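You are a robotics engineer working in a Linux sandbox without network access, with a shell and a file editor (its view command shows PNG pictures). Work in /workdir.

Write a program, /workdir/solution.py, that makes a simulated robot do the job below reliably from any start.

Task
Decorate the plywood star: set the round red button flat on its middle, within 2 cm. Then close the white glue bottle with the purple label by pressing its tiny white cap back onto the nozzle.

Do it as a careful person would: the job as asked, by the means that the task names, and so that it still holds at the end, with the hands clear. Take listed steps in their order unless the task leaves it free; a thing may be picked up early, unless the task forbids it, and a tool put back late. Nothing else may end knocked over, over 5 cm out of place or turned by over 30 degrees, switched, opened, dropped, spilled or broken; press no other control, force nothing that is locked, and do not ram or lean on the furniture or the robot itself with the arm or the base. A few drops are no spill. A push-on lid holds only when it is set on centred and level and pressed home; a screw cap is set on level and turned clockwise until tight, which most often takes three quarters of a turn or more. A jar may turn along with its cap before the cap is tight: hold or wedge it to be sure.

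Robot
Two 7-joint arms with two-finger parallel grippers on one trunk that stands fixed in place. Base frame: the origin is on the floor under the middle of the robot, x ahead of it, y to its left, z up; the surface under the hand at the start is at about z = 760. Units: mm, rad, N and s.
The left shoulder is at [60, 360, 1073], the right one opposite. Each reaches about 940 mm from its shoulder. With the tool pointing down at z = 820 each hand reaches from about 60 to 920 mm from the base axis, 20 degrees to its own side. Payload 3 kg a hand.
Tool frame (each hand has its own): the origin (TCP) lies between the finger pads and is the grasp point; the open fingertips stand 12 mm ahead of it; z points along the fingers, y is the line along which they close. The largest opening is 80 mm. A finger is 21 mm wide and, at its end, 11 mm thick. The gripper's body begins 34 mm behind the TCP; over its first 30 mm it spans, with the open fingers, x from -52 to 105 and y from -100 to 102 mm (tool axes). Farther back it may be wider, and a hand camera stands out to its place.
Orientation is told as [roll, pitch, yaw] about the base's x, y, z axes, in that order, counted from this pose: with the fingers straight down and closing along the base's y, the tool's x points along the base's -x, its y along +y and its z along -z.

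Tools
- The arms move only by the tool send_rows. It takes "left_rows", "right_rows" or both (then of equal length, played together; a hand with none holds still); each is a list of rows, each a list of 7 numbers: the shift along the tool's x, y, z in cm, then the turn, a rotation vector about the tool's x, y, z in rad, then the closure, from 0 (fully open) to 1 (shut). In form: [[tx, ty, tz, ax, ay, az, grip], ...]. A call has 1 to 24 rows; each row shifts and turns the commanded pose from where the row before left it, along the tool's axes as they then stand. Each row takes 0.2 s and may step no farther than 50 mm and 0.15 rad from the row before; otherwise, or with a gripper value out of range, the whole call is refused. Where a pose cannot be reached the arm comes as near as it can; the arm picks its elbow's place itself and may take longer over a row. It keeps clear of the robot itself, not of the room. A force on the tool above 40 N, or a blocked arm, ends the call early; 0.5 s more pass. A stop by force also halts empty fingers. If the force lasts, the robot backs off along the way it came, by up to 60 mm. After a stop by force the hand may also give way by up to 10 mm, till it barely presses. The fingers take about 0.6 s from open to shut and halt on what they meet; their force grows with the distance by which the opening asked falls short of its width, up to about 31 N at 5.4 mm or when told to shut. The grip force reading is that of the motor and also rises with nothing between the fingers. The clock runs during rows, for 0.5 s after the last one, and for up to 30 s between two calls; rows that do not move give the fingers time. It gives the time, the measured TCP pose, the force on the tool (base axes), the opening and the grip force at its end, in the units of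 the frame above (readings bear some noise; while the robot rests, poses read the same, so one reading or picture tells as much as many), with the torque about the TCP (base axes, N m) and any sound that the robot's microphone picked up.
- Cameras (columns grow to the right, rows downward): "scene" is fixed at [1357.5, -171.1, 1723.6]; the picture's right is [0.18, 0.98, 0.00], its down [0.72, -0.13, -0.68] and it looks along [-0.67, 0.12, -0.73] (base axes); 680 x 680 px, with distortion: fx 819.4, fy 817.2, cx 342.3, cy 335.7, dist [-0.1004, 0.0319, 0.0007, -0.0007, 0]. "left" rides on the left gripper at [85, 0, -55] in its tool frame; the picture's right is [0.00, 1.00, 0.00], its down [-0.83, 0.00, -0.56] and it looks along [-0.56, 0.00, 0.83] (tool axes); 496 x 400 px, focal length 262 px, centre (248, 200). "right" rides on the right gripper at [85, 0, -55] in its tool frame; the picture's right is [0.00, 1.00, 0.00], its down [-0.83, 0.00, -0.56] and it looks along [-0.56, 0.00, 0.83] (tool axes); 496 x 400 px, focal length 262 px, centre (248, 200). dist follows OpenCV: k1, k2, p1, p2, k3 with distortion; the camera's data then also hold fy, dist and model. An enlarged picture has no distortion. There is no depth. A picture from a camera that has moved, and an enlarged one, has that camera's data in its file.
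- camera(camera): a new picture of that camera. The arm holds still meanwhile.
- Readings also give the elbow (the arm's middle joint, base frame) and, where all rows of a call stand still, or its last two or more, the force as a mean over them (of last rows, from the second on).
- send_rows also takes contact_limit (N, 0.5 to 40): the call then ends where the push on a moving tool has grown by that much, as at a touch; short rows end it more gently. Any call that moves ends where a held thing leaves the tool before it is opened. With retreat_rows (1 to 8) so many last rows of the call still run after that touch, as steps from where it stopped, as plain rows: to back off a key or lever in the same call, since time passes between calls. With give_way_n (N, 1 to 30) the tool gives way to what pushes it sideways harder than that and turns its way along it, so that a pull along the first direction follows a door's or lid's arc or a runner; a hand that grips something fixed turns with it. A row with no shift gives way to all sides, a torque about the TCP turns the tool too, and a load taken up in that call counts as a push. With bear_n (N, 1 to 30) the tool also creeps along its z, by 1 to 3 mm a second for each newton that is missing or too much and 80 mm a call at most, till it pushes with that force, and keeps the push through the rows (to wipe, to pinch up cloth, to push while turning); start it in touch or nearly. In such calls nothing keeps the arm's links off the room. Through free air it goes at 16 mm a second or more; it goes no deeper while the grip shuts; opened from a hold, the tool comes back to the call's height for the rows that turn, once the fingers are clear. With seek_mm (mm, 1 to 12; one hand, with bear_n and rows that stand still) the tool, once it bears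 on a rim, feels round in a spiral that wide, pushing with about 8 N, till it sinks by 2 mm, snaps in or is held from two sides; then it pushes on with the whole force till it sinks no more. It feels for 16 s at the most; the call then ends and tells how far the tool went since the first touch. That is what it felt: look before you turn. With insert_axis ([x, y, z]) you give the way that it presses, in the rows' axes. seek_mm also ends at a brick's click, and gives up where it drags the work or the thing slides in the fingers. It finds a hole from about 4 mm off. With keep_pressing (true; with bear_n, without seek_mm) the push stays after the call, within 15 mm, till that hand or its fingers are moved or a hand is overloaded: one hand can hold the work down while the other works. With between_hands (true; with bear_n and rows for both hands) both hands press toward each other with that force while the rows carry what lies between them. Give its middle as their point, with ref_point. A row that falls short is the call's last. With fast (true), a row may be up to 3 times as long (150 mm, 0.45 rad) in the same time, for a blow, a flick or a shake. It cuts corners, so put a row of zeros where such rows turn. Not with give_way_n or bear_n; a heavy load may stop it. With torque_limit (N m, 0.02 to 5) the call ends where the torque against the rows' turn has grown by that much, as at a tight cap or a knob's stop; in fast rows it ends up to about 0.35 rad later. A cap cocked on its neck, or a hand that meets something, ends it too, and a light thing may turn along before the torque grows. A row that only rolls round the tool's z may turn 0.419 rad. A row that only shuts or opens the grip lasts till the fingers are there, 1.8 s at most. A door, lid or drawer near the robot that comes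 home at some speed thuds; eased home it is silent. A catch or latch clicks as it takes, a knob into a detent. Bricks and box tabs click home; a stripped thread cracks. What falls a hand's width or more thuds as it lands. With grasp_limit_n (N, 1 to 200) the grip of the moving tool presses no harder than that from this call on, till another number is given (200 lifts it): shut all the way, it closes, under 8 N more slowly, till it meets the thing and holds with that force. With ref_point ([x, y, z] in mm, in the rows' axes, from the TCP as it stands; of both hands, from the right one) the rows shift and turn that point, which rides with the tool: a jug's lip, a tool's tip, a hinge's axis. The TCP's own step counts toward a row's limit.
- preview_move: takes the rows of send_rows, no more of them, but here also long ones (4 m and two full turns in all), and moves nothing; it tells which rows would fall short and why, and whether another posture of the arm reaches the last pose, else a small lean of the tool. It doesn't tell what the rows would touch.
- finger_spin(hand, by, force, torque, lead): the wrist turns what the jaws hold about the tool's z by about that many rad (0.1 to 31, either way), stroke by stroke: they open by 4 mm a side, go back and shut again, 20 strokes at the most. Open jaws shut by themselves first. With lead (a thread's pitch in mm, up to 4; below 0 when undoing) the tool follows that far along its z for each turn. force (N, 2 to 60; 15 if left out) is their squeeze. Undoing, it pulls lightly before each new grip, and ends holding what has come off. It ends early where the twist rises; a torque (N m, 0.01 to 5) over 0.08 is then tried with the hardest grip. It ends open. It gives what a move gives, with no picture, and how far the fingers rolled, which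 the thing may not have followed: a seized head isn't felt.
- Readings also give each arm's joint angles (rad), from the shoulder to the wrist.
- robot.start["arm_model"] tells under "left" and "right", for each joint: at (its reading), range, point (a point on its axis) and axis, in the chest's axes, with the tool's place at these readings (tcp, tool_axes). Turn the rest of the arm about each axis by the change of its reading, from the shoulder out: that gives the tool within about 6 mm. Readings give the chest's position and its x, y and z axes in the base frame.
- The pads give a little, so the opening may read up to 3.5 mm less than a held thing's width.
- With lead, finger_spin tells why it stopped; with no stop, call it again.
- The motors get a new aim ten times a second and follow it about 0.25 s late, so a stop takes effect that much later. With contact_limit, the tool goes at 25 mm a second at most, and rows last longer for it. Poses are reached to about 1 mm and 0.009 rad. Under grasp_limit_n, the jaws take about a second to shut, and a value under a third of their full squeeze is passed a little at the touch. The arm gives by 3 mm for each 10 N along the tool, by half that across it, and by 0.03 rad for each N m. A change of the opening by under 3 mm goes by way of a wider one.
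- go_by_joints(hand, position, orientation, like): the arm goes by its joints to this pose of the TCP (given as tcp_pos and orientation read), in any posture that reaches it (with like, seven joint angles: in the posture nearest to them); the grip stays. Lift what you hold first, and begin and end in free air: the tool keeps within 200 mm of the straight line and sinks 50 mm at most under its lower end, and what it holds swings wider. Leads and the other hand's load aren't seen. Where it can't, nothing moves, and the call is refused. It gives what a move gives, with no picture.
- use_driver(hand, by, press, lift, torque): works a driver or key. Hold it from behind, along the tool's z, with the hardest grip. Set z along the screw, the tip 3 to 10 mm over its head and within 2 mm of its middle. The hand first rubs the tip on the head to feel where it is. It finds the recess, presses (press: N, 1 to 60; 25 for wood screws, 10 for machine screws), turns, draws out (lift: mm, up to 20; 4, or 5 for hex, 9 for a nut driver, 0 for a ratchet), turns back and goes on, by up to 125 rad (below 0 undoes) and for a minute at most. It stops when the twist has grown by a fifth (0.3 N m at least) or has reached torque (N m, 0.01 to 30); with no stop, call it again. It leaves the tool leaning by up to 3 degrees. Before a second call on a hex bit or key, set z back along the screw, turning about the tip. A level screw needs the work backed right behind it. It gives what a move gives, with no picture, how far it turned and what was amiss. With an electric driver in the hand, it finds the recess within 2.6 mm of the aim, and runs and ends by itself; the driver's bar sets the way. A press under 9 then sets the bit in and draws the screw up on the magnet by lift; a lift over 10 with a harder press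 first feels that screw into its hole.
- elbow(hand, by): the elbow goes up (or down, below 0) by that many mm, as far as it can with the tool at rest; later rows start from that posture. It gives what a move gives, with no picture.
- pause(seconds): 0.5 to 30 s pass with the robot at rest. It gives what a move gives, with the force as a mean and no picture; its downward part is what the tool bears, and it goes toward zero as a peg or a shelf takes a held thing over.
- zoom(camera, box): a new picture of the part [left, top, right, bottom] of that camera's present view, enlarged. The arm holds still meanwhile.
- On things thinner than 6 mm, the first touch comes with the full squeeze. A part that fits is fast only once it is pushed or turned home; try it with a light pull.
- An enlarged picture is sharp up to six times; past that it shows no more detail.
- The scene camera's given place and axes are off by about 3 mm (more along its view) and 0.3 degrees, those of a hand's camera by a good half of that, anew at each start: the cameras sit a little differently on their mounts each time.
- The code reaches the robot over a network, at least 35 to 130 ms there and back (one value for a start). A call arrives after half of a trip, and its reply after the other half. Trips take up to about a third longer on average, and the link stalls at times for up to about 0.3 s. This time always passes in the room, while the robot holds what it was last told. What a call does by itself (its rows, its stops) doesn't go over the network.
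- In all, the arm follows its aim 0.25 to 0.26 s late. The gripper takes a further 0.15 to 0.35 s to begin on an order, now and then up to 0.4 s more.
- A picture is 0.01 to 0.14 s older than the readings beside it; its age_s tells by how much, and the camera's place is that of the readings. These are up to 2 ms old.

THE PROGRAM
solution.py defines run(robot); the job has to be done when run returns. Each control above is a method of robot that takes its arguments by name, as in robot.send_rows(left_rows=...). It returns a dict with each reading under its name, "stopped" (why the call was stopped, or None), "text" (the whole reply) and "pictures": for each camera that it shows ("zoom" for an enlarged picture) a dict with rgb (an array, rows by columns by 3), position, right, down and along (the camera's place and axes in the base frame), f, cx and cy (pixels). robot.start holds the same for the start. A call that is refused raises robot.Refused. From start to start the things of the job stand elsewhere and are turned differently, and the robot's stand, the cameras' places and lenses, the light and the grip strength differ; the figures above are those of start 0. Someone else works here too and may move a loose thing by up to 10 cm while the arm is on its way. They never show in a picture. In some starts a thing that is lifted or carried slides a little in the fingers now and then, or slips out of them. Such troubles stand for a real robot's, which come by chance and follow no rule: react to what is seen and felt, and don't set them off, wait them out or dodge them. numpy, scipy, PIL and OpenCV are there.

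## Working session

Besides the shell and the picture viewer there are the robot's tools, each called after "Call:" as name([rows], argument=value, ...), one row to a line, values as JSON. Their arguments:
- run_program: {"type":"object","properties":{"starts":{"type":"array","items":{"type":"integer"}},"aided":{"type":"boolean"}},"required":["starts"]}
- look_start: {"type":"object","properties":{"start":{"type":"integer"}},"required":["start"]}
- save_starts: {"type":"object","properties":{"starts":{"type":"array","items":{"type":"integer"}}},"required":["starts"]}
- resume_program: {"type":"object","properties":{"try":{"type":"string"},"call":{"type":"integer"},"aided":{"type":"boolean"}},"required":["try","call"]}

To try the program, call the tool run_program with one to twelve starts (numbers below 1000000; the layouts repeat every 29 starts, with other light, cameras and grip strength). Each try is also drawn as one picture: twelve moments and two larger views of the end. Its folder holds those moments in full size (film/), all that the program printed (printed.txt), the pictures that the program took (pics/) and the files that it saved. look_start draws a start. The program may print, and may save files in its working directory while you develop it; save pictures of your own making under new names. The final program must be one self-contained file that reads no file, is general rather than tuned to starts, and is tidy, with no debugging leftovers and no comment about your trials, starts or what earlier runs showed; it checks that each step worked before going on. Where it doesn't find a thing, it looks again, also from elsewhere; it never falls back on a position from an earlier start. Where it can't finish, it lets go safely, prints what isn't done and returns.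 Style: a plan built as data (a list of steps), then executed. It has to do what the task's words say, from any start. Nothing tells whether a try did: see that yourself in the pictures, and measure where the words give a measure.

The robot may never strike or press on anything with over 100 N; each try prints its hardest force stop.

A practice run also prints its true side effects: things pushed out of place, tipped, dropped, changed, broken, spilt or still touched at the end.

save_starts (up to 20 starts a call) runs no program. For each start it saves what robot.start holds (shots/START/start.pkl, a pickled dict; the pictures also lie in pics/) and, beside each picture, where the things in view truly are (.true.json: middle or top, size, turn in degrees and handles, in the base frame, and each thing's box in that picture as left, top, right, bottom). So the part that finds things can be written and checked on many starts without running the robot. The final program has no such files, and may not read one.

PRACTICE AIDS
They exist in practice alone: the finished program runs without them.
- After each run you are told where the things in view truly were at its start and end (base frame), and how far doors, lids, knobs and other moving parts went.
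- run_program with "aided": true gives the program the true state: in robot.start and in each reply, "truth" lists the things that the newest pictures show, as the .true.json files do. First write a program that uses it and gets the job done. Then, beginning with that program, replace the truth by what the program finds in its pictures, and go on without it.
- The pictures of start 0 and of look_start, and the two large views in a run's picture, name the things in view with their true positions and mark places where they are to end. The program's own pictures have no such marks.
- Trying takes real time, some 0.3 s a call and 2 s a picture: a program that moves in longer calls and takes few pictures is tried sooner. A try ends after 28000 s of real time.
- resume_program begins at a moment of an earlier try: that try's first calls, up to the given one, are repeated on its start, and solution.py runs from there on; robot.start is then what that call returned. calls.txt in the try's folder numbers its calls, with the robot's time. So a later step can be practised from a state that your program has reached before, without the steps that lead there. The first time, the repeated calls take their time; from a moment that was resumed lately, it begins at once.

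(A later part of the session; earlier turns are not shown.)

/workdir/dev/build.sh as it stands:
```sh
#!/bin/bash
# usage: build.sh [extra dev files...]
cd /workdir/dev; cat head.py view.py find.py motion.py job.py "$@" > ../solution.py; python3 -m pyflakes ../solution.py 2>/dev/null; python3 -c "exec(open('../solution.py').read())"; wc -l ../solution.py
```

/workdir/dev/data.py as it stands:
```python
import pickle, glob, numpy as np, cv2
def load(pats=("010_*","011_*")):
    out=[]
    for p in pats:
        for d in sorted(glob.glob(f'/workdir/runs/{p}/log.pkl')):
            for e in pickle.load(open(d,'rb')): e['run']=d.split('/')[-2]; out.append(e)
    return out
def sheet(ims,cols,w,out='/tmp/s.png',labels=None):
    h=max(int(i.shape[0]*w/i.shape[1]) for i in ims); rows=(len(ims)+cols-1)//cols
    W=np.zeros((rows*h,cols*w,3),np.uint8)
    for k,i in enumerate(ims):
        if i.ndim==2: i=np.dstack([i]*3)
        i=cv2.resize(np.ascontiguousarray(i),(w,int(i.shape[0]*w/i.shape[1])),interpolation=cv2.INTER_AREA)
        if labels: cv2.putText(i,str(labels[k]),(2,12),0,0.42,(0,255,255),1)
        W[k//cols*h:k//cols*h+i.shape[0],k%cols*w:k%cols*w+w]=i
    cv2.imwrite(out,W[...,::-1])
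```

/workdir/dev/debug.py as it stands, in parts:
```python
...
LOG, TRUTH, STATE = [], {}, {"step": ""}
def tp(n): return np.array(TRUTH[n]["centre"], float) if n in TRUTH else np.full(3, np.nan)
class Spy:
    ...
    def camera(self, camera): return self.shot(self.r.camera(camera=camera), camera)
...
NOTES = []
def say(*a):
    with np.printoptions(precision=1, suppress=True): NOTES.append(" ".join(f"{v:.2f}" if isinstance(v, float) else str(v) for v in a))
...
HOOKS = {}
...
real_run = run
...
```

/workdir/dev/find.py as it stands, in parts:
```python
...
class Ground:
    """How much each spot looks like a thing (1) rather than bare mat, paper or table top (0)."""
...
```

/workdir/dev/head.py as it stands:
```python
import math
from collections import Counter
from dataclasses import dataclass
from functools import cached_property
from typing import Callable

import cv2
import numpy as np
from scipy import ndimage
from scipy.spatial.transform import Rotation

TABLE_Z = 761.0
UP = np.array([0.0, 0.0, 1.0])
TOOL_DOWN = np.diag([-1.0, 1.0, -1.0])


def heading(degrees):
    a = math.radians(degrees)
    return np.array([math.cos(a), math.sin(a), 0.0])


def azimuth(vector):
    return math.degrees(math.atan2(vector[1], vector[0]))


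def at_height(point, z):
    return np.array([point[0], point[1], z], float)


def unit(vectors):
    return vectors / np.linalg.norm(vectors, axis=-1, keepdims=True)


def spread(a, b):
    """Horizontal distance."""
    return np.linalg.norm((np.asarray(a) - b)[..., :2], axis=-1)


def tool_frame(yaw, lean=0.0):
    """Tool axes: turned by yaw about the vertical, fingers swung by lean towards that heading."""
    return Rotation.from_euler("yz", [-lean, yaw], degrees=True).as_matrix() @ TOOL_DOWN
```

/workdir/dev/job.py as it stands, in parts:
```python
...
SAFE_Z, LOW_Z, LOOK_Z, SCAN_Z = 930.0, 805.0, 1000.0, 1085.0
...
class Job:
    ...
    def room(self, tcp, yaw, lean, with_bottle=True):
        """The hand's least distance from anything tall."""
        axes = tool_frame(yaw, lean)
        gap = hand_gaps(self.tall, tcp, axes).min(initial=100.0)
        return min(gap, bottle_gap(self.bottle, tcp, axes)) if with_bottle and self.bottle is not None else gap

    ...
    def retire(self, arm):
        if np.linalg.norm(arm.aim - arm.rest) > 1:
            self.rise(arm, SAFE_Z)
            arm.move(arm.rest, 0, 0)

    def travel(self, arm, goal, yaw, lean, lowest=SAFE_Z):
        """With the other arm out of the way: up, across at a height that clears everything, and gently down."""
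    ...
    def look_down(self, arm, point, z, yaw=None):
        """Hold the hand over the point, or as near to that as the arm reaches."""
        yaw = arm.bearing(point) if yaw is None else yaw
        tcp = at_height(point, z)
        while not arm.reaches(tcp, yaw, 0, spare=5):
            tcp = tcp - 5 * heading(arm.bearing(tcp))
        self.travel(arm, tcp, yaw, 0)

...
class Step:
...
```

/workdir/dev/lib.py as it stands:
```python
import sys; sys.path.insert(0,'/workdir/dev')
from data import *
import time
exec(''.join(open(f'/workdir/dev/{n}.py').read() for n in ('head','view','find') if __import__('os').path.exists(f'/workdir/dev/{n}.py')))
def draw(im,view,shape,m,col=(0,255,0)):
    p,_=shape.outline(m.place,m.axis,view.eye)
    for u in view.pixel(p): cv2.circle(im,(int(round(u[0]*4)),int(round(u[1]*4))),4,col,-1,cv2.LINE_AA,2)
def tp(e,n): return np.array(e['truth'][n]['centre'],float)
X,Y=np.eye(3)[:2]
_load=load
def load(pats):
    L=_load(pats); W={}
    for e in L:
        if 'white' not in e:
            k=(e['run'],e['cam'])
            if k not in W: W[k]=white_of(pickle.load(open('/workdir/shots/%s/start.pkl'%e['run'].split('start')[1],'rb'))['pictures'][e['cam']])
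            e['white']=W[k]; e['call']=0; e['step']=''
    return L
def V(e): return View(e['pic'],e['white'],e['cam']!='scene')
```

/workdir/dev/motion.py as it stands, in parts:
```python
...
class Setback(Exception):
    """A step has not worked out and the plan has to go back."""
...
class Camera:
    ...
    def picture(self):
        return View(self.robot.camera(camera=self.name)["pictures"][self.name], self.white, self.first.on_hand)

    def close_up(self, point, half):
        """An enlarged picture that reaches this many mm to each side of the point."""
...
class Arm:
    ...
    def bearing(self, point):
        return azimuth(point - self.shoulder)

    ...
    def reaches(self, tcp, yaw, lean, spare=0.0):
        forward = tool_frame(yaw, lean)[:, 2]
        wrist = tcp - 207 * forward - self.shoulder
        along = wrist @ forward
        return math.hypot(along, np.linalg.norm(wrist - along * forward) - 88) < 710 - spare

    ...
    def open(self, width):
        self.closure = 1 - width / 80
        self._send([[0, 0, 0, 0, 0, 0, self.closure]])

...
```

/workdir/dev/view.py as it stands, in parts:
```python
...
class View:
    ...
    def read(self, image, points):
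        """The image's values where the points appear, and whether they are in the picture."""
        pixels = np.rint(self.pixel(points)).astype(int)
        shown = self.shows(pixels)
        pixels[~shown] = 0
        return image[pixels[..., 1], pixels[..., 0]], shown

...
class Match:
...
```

View /tmp/s.png

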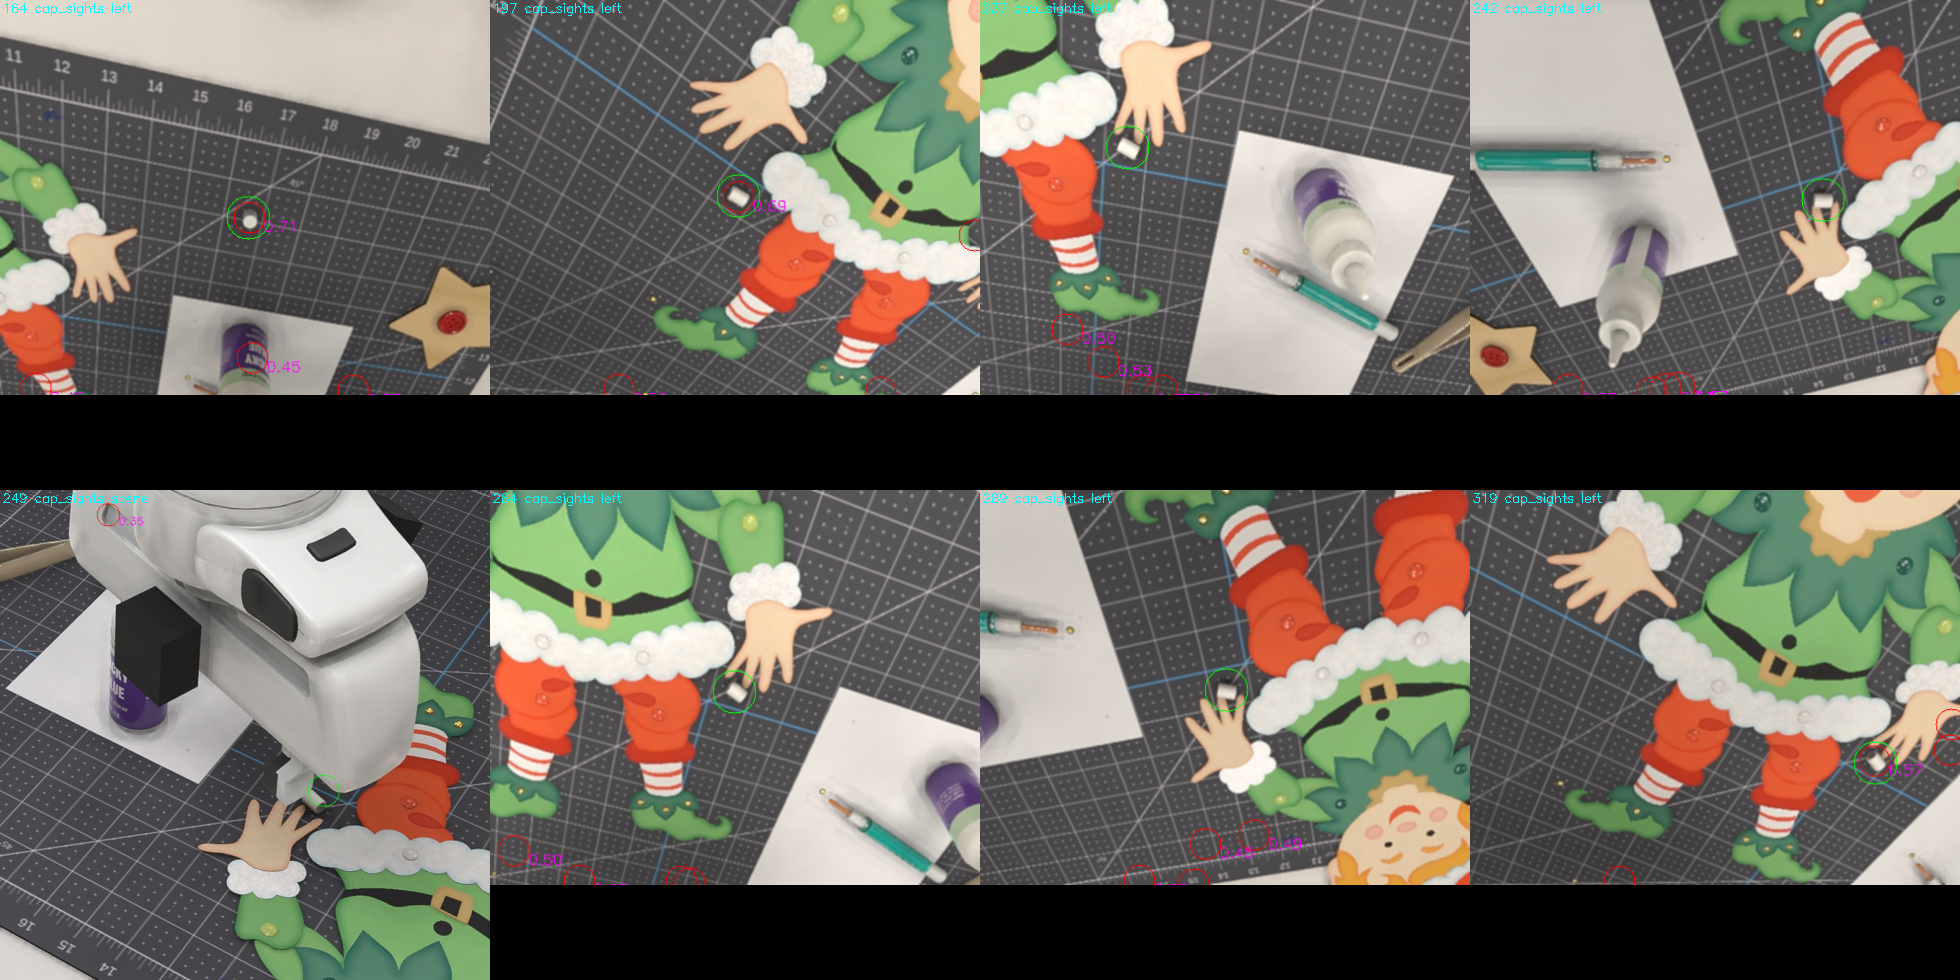

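```bash
cd /workdir; cat > /tmp/a.py <<'E'
exec(open('/workdir/dev/lib.py').read())
L=load(("012_start4",))
ims=[];lab=[]
for e in L:
    if e['tag']=='hover_over_cap' and e['call']<340 or e['call'] in (96,166,199,251,300,408,502,575,670):
        print(e['call'],e['truth']['glue cap'])
        ims.append(e['pic']['rgb']);lab.append(f"{e['call']} {e['tag']} {e['cam']}")
sheet(ims,6,300,labels=lab)
E
python3 /tmp/a.py
```

```text
96 {'name': 'glue cap', 'centre': [742.0, 136.0, 766.0], 'size': [9.0, 9.0, 11.0], 'yaw': -70.0, 'tilt': 90, 'foot_top_z': [762.0, 771.0]}
140 {'name': 'glue cap', 'centre': [742.0, 136.0, 766.0], 'size': [9.0, 9.0, 11.0], 'yaw': -70.0, 'tilt': 90, 'foot_top_z': [762.0, 771.0]}
166 {'name': 'glue cap', 'centre': [732.0, 132.0, 767.0], 'size': [9.0, 9.0, 11.0], 'yaw': -7.0, 'tilt': 0, 'foot_top_z': [762.0, 773.0]}
170 {'name': 'glue cap', 'centre': [732.0, 132.0, 767.0], 'size': [9.0, 9.0, 11.0], 'yaw': -7.0, 'tilt': 0, 'foot_top_z': [762.0, 773.0]}
199 {'name': 'glue cap', 'centre': [614.0, 413.0, 767.0], 'size': [9.0, 9.0, 11.0], 'yaw': 3.0, 'tilt': 90, 'foot_top_z': [761.0, 773.0]}
204 {'name': 'glue cap', 'centre': [614.0, 413.0, 767.0], 'size': [9.0, 9.0, 11.0], 'yaw': 3.0, 'tilt': 90, 'foot_top_z': [761.0, 773.0]}
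211 {'name': 'glue cap', 'centre': [614.0, 413.0, 767.0], 'size': [9.0, 9.0, 11.0], 'yaw': 3.0, 'tilt': 90, 'foot_top_z': [761.0, 773.0]}
251 {'name': 'glue cap', 'centre': [639.0, 235.0, 767.0], 'size': [9.0, 9.0, 11.0], 'yaw': 160.0, 'tilt': 90, 'foot_top_z': [760.0, 773.0]}
256 {'name': 'glue cap', 'centre': [639.0, 235.0, 767.0], 'size': [9.0, 9.0, 11.0], 'yaw': 160.0, 'tilt': 90, 'foot_top_z': [760.0, 773.0]}
300 {'name': 'glue cap', 'centre': [639.0, 235.0, 767.0], 'size': [9.0, 9.0, 11.0], 'yaw': 160.0, 'tilt': 90, 'foot_top_z': [760.0, 773.0]}
304 {'name': 'glue cap', 'centre': [639.0, 235.0, 767.0], 'size': [9.0, 9.0, 11.0], 'yaw': 160.0, 'tilt': 90, 'foot_top_z': [760.0, 773.0]}
326 {'name': 'glue cap', 'centre': [639.0, 235.0, 767.0], 'size': [9.0, 9.0, 11.0], 'yaw': 160.0, 'tilt': 90, 'foot_top_z': [760.0, 773.0]}
333 {'name': 'glue cap', 'centre': [639.0, 235.0, 767.0], 'size': [9.0, 9.0, 11.0], 'yaw': 160.0, 'tilt': 90, 'foot_top_z': [760.0, 773.0]}
408 {'name': 'glue cap', 'centre': [611.0, 67.0, 880.0], 'size': [9.0, 9.0, 11.0], 'yaw': -164.0, 'tilt': 0, 'foot_top_z': [875.0, 886.0]}
502 {'name': 'glue cap', 'centre': [611.0, 67.0, 880.0], 'size': [9.0, 9.0, 11.0], 'yaw': -164.0, 'tilt': 0, 'foot_top_z': [875.0, 886.0]}
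575 {'name': 'glue cap', 'centre': [611.0, 67.0, 880.0], 'size': [9.0, 9.0, 11.0], 'yaw': -164.0, 'tilt': 0, 'foot_top_z': [875.0, 886.0]}
670 {'name': 'glue cap', 'centre': [611.0, 67.0, 880.0], 'size': [9.0, 9.0, 11.0], 'yaw': -164.0, 'tilt': 0, 'foot_top_z': [875.0, 886.0]}
```

View /tmp/s.png

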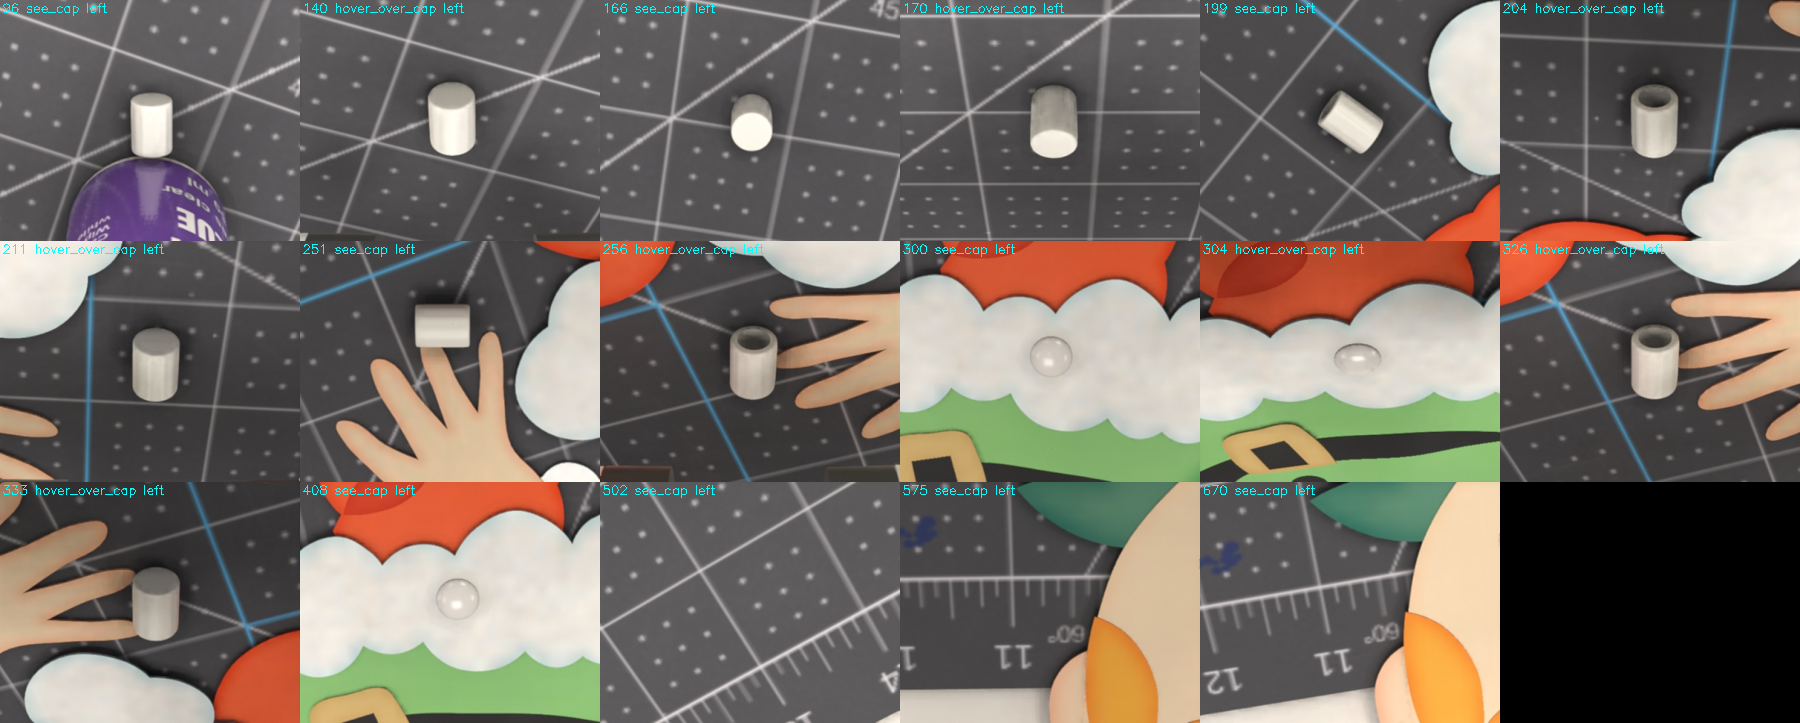

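```bash
cd /workdir; cat > dev/gather2.py <<'E'


# ======== data gathering on dropped caps
import random
random.seed(int(time.time()))
PLAN = [Step(s.name, s.action, "find the bottle" if "button" not in s.name and "star" not in s.name else s.back_to, s.skip, 40) for s in PLAN if "button" not in s.name and "star" not in s.name and "look the" not in s.name and "back" not in s.name]
DROPS = {"n": 0}
def scene_ref(job):
    job.retire(job.left); job.retire(job.right)
    job.scene.picture()
    return job.scene.close_up(STATE["mid"], 200)
def wide(job, middle, turn):
    arm = job.left
    job.look_down(arm, middle - 30 * heading(arm.bearing(middle) + turn), LOOK_Z, arm.bearing(middle) + turn)
    return arm.camera.close_up(middle, 125)
def near(job, place, yaw):
    job.look_down(job.left, place, SAFE_Z, yaw)
    return job.left.camera.close_up(place + [random.uniform(-4, 4), random.uniform(-4, 4), 0], 25)
def find_hook(job, act):
    if DROPS["n"] == 0:
        STATE["mid"] = at_height(job.bottle + [-30, 10, 0], TABLE_Z)
        scene_ref(job)
        return act(job)
    job.left.open(80)
    scene_ref(job)
    c = tp("glue cap")
    mid = at_height(c + [random.uniform(-60, 60), random.uniform(-60, 60), 0], TABLE_Z)
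    views = [wide(job, mid, -150), wide(job, mid, 0)]
    c = tp("glue cap"); t = TRUTH["glue cap"]; say("   truth", t)
    yaws = job.left.yaws(c, 0, 10)
    y0 = random.choice(yaws)
    near(job, c, y0)
    near(job, c, min(yaws, key=lambda y: abs(abs(y - y0) - 100)))
    job.cap = Match(c, UP if t["tilt"] < 45 or t["tilt"] > 135 else heading(t["yaw"] + 90), 1.0)
    job.ground = Ground(views, c, 280)
def drop_hook(job, act):
    if DROPS["n"] >= 7: raise SystemExit
    DROPS["n"] += 1
    arm = job.left
    m = at_height(tp("cutting mat") - [550, 250, 0], 0)
    spots = [(600, 150, 800), (800, 60, 800), (830, 200, 800), (640, 330, 800), (690, 260, 800), (560, 160, 800), (700, 130, 950), (680, 170, 950), (650, 180, 950), (720, 60, 950)]
    while True:
        s = np.array(random.choice(spots), float) + m + [random.uniform(-20, 20), random.uniform(-20, 20), 0]
        yaws = [y for y in arm.yaws(s, 0, 10) if job.room(s, y, 0) > 15 and arm.reaches(s, y, 0, 10)]
        if yaws: break
    job.travel(arm, s, random.choice(yaws), 0)
    arm.open(30)
    job.cap.place = s
    raise Setback("dropped on purpose")
HOOKS.update({"find the cap": find_hook, "bring the cap over the nozzle": drop_hook})
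def run(robot):
    try: real_run(Spy(robot))
    except SystemExit: pass
    except Exception: print(traceback.format_exc()[-700:])
    finally:
        pickle.dump(LOG, open("log.pkl", "wb")); open("notes.txt", "w").write("\n".join(NOTES) + "\n")
import builtins
def print(*a):
    if "Trace" in str(a[0]) or "File" in str(a[0]): builtins.print(*a)
E
dev/build.sh debug.py gather2.py
```

```text
1278 ../solution.py
```

Call:
run_program(starts=[11,12,13,14], aided=true)

```text
start 11: the program ran to its end; ended at 712 s after 373 calls; force stops 0; side effects: stud tipped; stud was pushed out of place; stud is still touched; glue bottle/cap is still touched; glue bottle/cap was dropped, not set down; picture: runs/013_start11/film.png
truly, at the start (base frame, mm): button middle [689.0, -237.0, 762.0], turned -98.0 degrees; plywood star middle [754.0, 25.0, 763.0], turned 156.0 degrees; glue bottle middle [719.0, 129.0, 823.0], turned 60.0 degrees; elf left lower leg middle [530.0, 349.0, 763.0], turned to -0.0 degrees (shut 0.0, open -45.0); elf left thigh middle [595.0, 351.0, 763.0], turned to -0.0 degrees (shut 0.0, open -40.0); elf right lower leg middle [561.0, 254.0, 763.0], turned to 0.0 degrees (shut 0.0, open 45.0); elf right thigh middle [616.0, 279.0, 763.0], turned to 0.0 degrees (shut 0.0, open 40.0); cutting mat middle [550.0, 250.0, 761.0], turned -90.0 degrees; elf left forearm middle [654.0, 436.0, 763.0], turned to -0.0 degrees (shut 0.0, open -80.0); stud pot middle [522.0, -134.0, 769.0], turned -90.0 degrees; stud pot lid middle [572.0, -189.0, 764.0], turned -90.0 degrees; elf left upper arm middle [704.0, 409.0, 763.0], turned to 0.0 degrees (shut 0.0, open -60.0); elf right forearm middle [698.0, 242.0, 763.0], turned to 0.0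 degrees (shut 0.0, open 80.0); elf right upper arm middle [731.0, 287.0, 763.0], turned to 0.0 degrees (shut 0.0, open 60.0); gift tag middle [570.0, -285.0, 761.0], turned -84.0 degrees; paper elf middle [752.0, 358.0, 764.0], turned -90.0 degrees
truly, at the end (base frame, mm): button middle [689.0, -237.0, 762.0], turned -98.0 degrees; plywood star middle [754.0, 25.0, 763.0], turned 156.0 degrees; glue bottle middle [605.0, 72.0, 823.0], turned 60.0 degrees; glue cap middle [567.0, 182.0, 785.0], turned 7.0 degrees; cutting mat middle [550.0, 250.0, 761.0], turned -90.0 degrees; elf right lower leg middle [561.0, 255.0, 763.0], turned to 0.0 degrees (shut 0.0, open 45.0); white card middle [559.0, 106.0, 762.0]; pick-up tool middle [562.0, 91.0, 768.0], turned -20.0 degrees; elf right thigh middle [616.0, 280.0, 763.0], turned to 0.3 degrees (shut 0.0, open 40.0); elf right forearm middle [696.0, 245.0, 763.0], turned to -3.7 degrees (shut 0.0, open 80.0); pick-up tool cap middle [545.0, 40.0, 768.0], turned -20.0 degrees; elf left lower leg middle [530.0, 349.0, 763.0], turned to -0.0 degrees (shut 0.0, open -45.0); elf left thigh middle [595.0, 352.0, 763.0], turned to -0.0 degrees (shut 0.0, open -40.0); tweezers middle [558.0, -14.0, 767.0], turned -35.0 degrees; elf right upper arm middle [730.0, 288.0, 763.0], turned to -0.1 degrees (shut 0.0, open 60.0); tweezers leaf middle [558.0, -23.0, 767.0], turned to -0.0 degrees (shut 0.0, open 5.0)
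truly, parts that move: elf left lower leg turns from 0 (shut) to -45 (open) degrees: -0 at the start, -0 to -0 on the way, -0 at the end; elf left thigh turns from 0 (shut) to -40 (open) degrees: -0 at the start, -0 to -0 on the way, -0 at the end; elf right lower leg turns from 0 (shut) to 45 (open) degrees: 0 at the start, 0 to 0 on the way, 0 at the end; elf right thigh turns from 0 (shut) to 40 (open) degrees: 0 at the start, 0 to 0.4 on the way, 0.3 at the end; elf left forearm turns from 0 (shut) to -80 (open) degrees: -0 at the start, -0 to -0 on the way, -0 at the end; elf left upper arm turns from 0 (shut) to -60 (open) degrees: 0 at the start, 0 to 0 on the way, 0 at the end; elf right forearm turns from 0 (shut) to 80 (open) degrees: 0 at the start, -3.7 to 0 on the way, -3.7 at the end; elf right upper arm turns from 0 (shut) to 60 (open) degrees: 0 at the start, -0.1 to 0.3 on the way, -0.1 at the end

start 12: the program ran to its end; ended at 2409 s after 1115 calls; force stops 0; side effects: glue bottle was pushed out of place; glue bottle/cap was dropped, not set down; picture: runs/013_start12/film.png
truly, at the start (base frame, mm): button middle [673.0, -150.0, 762.0], turned -159.0 degrees; plywood star middle [758.0, -11.0, 763.0], turned -50.0 degrees; glue bottle middle [719.0, 129.0, 823.0], turned 60.0 degrees; stud pot lid middle [572.0, -189.0, 764.0], turned -90.0 degrees; gift tag middle [570.0, -285.0, 761.0], turned -84.0 degrees; embossing folder middle [584.0, -430.0, 822.0], turned to -0.0 degrees (shut 0.0, open 100.0); stud pot middle [522.0, -134.0, 769.0], turned -90.0 degrees; press bed middle [595.0, -430.0, 816.0], slid to 0.0 (shut 0.0, open 172.0); gift tag middle [675.0, -285.0, 761.0], turned -94.0 degrees; press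 crank middle [680.0, -454.0, 848.0], turned to 0.0 degrees (shut 0.0, open 1080.0); postal scale tare button middle [751.0, -255.0, 779.0], slid to -0.0 (shut 0.0, open 2.0); cutting mat middle [550.0, 250.0, 761.0], turned -90.0 degrees; elf right lower leg middle [561.0, 254.0, 763.0], turned to 0.0 degrees (shut 0.0, open 45.0); pick-up tool middle [562.0, 90.0, 768.0], turned -20.0 degrees; white card middle [559.0, 106.0, 762.0]; elf right thigh middle [616.0, 279.0, 763.0], turned to 0.0 degrees (shut 0.0, open 40.0)
truly, at the end (base frame, mm): button middle [673.0, -150.0, 762.0], turned -159.0 degrees; plywood star middle [758.0, -11.0, 763.0], turned -50.0 degrees; glue bottle middle [603.0, 11.0, 823.0], turned 60.0 degrees; embossing folder middle [584.0, -430.0, 822.0], turned to -0.0 degrees (shut 0.0, open 100.0); press bed middle [595.0, -430.0, 816.0], slid to 0.0 (shut 0.0, open 172.0); elf left lower leg middle [530.0, 349.0, 763.0], turned to -0.0 degrees (shut 0.0, open -45.0); press crank middle [680.0, -454.0, 848.0], turned to 0.0 degrees (shut 0.0, open 1080.0); gift tag middle [570.0, -285.0, 761.0], turned -84.0 degrees; elf left thigh middle [595.0, 351.0, 763.0], turned to 0.1 degrees (shut 0.0, open -40.0); pencil middle [295.0, -430.0, 764.0], turned -82.0 degrees; cutting mat middle [550.0, 250.0, 761.0], turned -90.0 degrees; elf right lower leg middle [561.0, 254.0, 763.0], turned to 0.0 degrees (shut 0.0, open 45.0); eraser middle [360.0, -540.0, 766.0], turned -20.0 degrees; embossing press middle [680.0, -430.0, 818.0], turned -90.0 degrees; elf right thigh middle [616.0, 279.0, 763.0], turned to 0.3 degrees (shut 0.0, open 40.0); stud pot lid middle [572.0, -189.0, 764.0], turned -90.0 degrees
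truly, parts that move: embossing folder turns from 0 (shut) to 100 (open) degrees: -0 at the start, -0 to -0 on the way, -0 at the end; press bed slides from 0 (shut) to 172 (open) mm: 0 at the start, 0 to 0 on the way, 0 at the end; press crank turns from 0 (shut) to 1080 (open) degrees: 0 at the start, 0 to 0 on the way, 0 at the end; postal scale tare button slides from 0 (shut) to 2 (open) mm: -0 at the start, -0 to -0 on the way, -0 at the end; elf right lower leg turns from 0 (shut) to 45 (open) degrees: 0 at the start, 0 to 0 on the way, 0 at the end; elf right thigh turns from 0 (shut) to 40 (open) degrees: 0 at the start, 0 to 0.3 on the way, 0.3 at the end; elf right forearm turns from 0 (shut) to 80 (open) degrees: 0 at the start, 0 to 0 on the way, 0 at the end; elf right upper arm turns from 0 (shut) to 60 (open) degrees: 0 at the start, 0 to 0.1 on the way, 0.1 at the end

start 13: the program ran to its end; ended at 873 s after 433 calls; force stops 0; side effects: glue bottle/cap is still touched; glue bottle/cap was dropped, not set down; picture: runs/013_start13/film.png
truly, at the start (base frame, mm): button middle [460.0, -251.0, 762.0], turned -170.0 degrees; plywood star middle [722.0, 2.0, 763.0], turned 72.0 degrees; glue bottle middle [719.0, 129.0, 823.0], turned 60.0 degrees; elf right lower leg middle [561.0, 254.0, 763.0], turned to 0.0 degrees (shut 0.0, open 45.0); cutting mat middle [550.0, 250.0, 761.0], turned -90.0 degrees; stud pot middle [522.0, -134.0, 769.0], turned -90.0 degrees; stud pot lid middle [572.0, -189.0, 764.0], turned -90.0 degrees; elf left lower leg middle [530.0, 349.0, 763.0], turned to -0.0 degrees (shut 0.0, open -45.0); elf right thigh middle [616.0, 279.0, 763.0], turned to 0.0 degrees (shut 0.0, open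 40.0); elf left thigh middle [595.0, 351.0, 763.0], turned to -0.0 degrees (shut 0.0, open -40.0); gift tag middle [570.0, -285.0, 761.0], turned -84.0 degrees; tweezers leaf middle [558.0, -23.0, 767.0], turned to -0.0 degrees (shut 0.0, open 5.0); white card middle [559.0, 106.0, 762.0]; pick-up tool middle [562.0, 90.0, 768.0], turned -20.0 degrees; elf right forearm middle [698.0, 242.0, 763.0], turned to 0.0 degrees (shut 0.0, open 80.0); tweezers middle [558.0, -14.0, 767.0], turned -35.0 degrees
truly, at the end (base frame, mm): button middle [460.0, -251.0, 762.0], turned -170.0 degrees; plywood star middle [722.0, 2.0, 763.0], turned 72.0 degrees; glue bottle middle [606.0, 63.0, 823.0], turned 37.0 degrees; glue cap middle [702.0, 279.0, 785.0], turned 80.0 degrees; elf right upper arm middle [732.0, 287.0, 763.0], turned to -1.1 degrees (shut 0.0, open 60.0); elf right forearm middle [701.0, 241.0, 763.0], turned to 1.6 degrees (shut 0.0, open 80.0); elf right thigh middle [618.0, 277.0, 763.0], turned to -1.8 degrees (shut 0.0, open 40.0); paper elf middle [752.0, 358.0, 764.0], turned -89.0 degrees; elf left thigh middle [595.0, 348.0, 763.0], turned to -0.6 degrees (shut 0.0, open -40.0); elf right lower leg middle [563.0, 252.0, 763.0], turned to -0.2 degrees (shut 0.0, open 45.0); cutting mat middle [550.0, 250.0, 761.0], turned -90.0 degrees; elf left lower leg middle [531.0, 344.0, 763.0], turned to -0.0 degrees (shut 0.0, open -45.0); white card middle [560.0, 106.0, 762.0]; pick-up tool middle [553.0, 94.0, 768.0], turned -33.0 degrees; dial middle [905.0, 120.0, 808.0], turned to 0.0 degrees (shut 0.0, open 355.0); kitchen timer middle [905.0, 120.0, 777.0], turned -90.0 degrees
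truly, parts that move: elf right lower leg turns from 0 (shut) to 45 (open) degrees: 0 at the start, -0.2 to 0 on the way, -0.2 at the end; elf left lower leg turns from 0 (shut) to -45 (open) degrees: -0 at the start, -0 to -0 on the way, -0 at the end; elf right thigh turns from 0 (shut) to 40 (open) degrees: 0 at the start, -1.8 to 0.3 on the way, -1.8 at the end; elf left thigh turns from 0 (shut) to -40 (open) degrees: -0 at the start, -0.6 to -0 on the way, -0.6 at the end; tweezers leaf turns from 0 (shut) to 5 (open) degrees: -0 at the start, -0 to -0 on the way, -0 at the end; elf right forearm turns from 0 (shut) to 80 (open) degrees: 0 at the start, -0.1 to 1.6 on the way, 1.6 at the end; embossing folder turns from 0 (shut) to 100 (open) degrees: -0 at the start, -0 to -0 on the way, -0 at the end; press bed slides from 0 (shut) to 172 (open) mm: 0 at the start, 0 to 0 on the way, 0 at the end

start 14: the program ran to its end; ended at 570 s after 290 calls; force stops 0; side effects: glue bottle was pushed out of place; glue bottle/cap is still touched; glue bottle/cap was dropped, not set down; picture: runs/013_start14/film.png
truly, at the start (base frame, mm): button middle [634.0, -273.0, 762.0], turned 8.0 degrees; plywood star middle [735.0, -94.0, 763.0], turned -5.0 degrees; glue bottle middle [719.0, 79.0, 823.0], turned 60.0 degrees; gift tag middle [570.0, -335.0, 761.0], turned -84.0 degrees; stud pot lid middle [572.0, -239.0, 764.0], turned -90.0 degrees; elf right thigh middle [616.0, 229.0, 763.0], turned to 0.0 degrees (shut 0.0, open 40.0); elf left thigh middle [595.0, 301.0, 763.0], turned to -0.0 degrees (shut 0.0, open -40.0); elf right lower leg middle [561.0, 204.0, 763.0], turned to 0.0 degrees (shut 0.0, open 45.0); embossing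 folder middle [584.0, -480.0, 822.0], turned to -0.0 degrees (shut 0.0, open 100.0); cutting mat middle [550.0, 200.0, 761.0], turned -90.0 degrees; elf left lower leg middle [530.0, 299.0, 763.0], turned to -0.0 degrees (shut 0.0, open -45.0); press bed middle [595.0, -480.0, 816.0], slid to 0.0 (shut 0.0, open 172.0); stud pot middle [522.0, -184.0, 769.0], turned -90.0 degrees; gift tag middle [675.0, -335.0, 761.0], turned -94.0 degrees; elf right forearm middle [698.0, 192.0, 763.0], turned to 0.0 degrees (shut 0.0, open 80.0); press crank middle [680.0, -503.0, 848.0], turned to 0.0 degrees (shut 0.0, open 1080.0)
truly, at the end (base frame, mm): button middle [634.0, -273.0, 762.0], turned 8.0 degrees; plywood star middle [735.0, -94.0, 763.0], turned -5.0 degrees; glue bottle middle [597.0, -38.0, 823.0], turned 61.0 degrees; glue cap middle [634.0, 151.0, 786.0], turned 127.0 degrees; elf right forearm middle [698.0, 193.0, 763.0], turned to 2.4 degrees (shut 0.0, open 80.0); elf right thigh middle [618.0, 227.0, 763.0], turned to -2.3 degrees (shut 0.0, open 40.0); elf right lower leg middle [563.0, 202.0, 763.0], turned to -0.0 degrees (shut 0.0, open 45.0); cutting mat middle [550.0, 200.0, 761.0], turned -90.0 degrees; white card middle [559.0, 56.0, 762.0]; elf right upper arm middle [732.0, 237.0, 763.0], turned to -3.9 degrees (shut 0.0, open 60.0); pick-up tool middle [562.0, 41.0, 768.0], turned -20.0 degrees; elf left thigh middle [596.0, 297.0, 763.0], turned to -1.1 degrees (shut 0.0, open -40.0); elf left lower leg middle [531.0, 294.0, 763.0], turned to 0.1 degrees (shut 0.0, open -45.0); pick-up tool cap middle [544.0, -10.0, 768.0], turned -20.0 degrees; paper elf middle [752.0, 308.0, 764.0], turned -88.0 degrees; elf left upper arm middle [703.0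, 358.0, 763.0], turned to -0.0 degrees (shut 0.0, open -60.0)
truly, parts that move: elf right thigh turns from 0 (shut) to 40 (open) degrees: 0 at the start, -2.3 to 0 on the way, -2.3 at the end; elf left thigh turns from 0 (shut) to -40 (open) degrees: -0 at the start, -1.2 to -0 on the way, -1.1 at the end; elf right lower leg turns from 0 (shut) to 45 (open) degrees: 0 at the start, 0 to 0.1 on the way, -0 at the end; embossing folder turns from 0 (shut) to 100 (open) degrees: -0 at the start, -0 to -0 on the way, -0 at the end; elf left lower leg turns from 0 (shut) to -45 (open) degrees: -0 at the start, -0 to 0.1 on the way, 0.1 at the end; press bed slides from 0 (shut) to 172 (open) mm: 0 at the start, 0 to 0 on the way, 0 at the end; elf right forearm turns from 0 (shut) to 80 (open) degrees: 0 at the start, 0 to 2.4 on the way, 2.4 at the end; press crank turns from 0 (shut) to 1080 (open) degrees: 0 at the start, 0 to 0 on the way, 0 at the end
```

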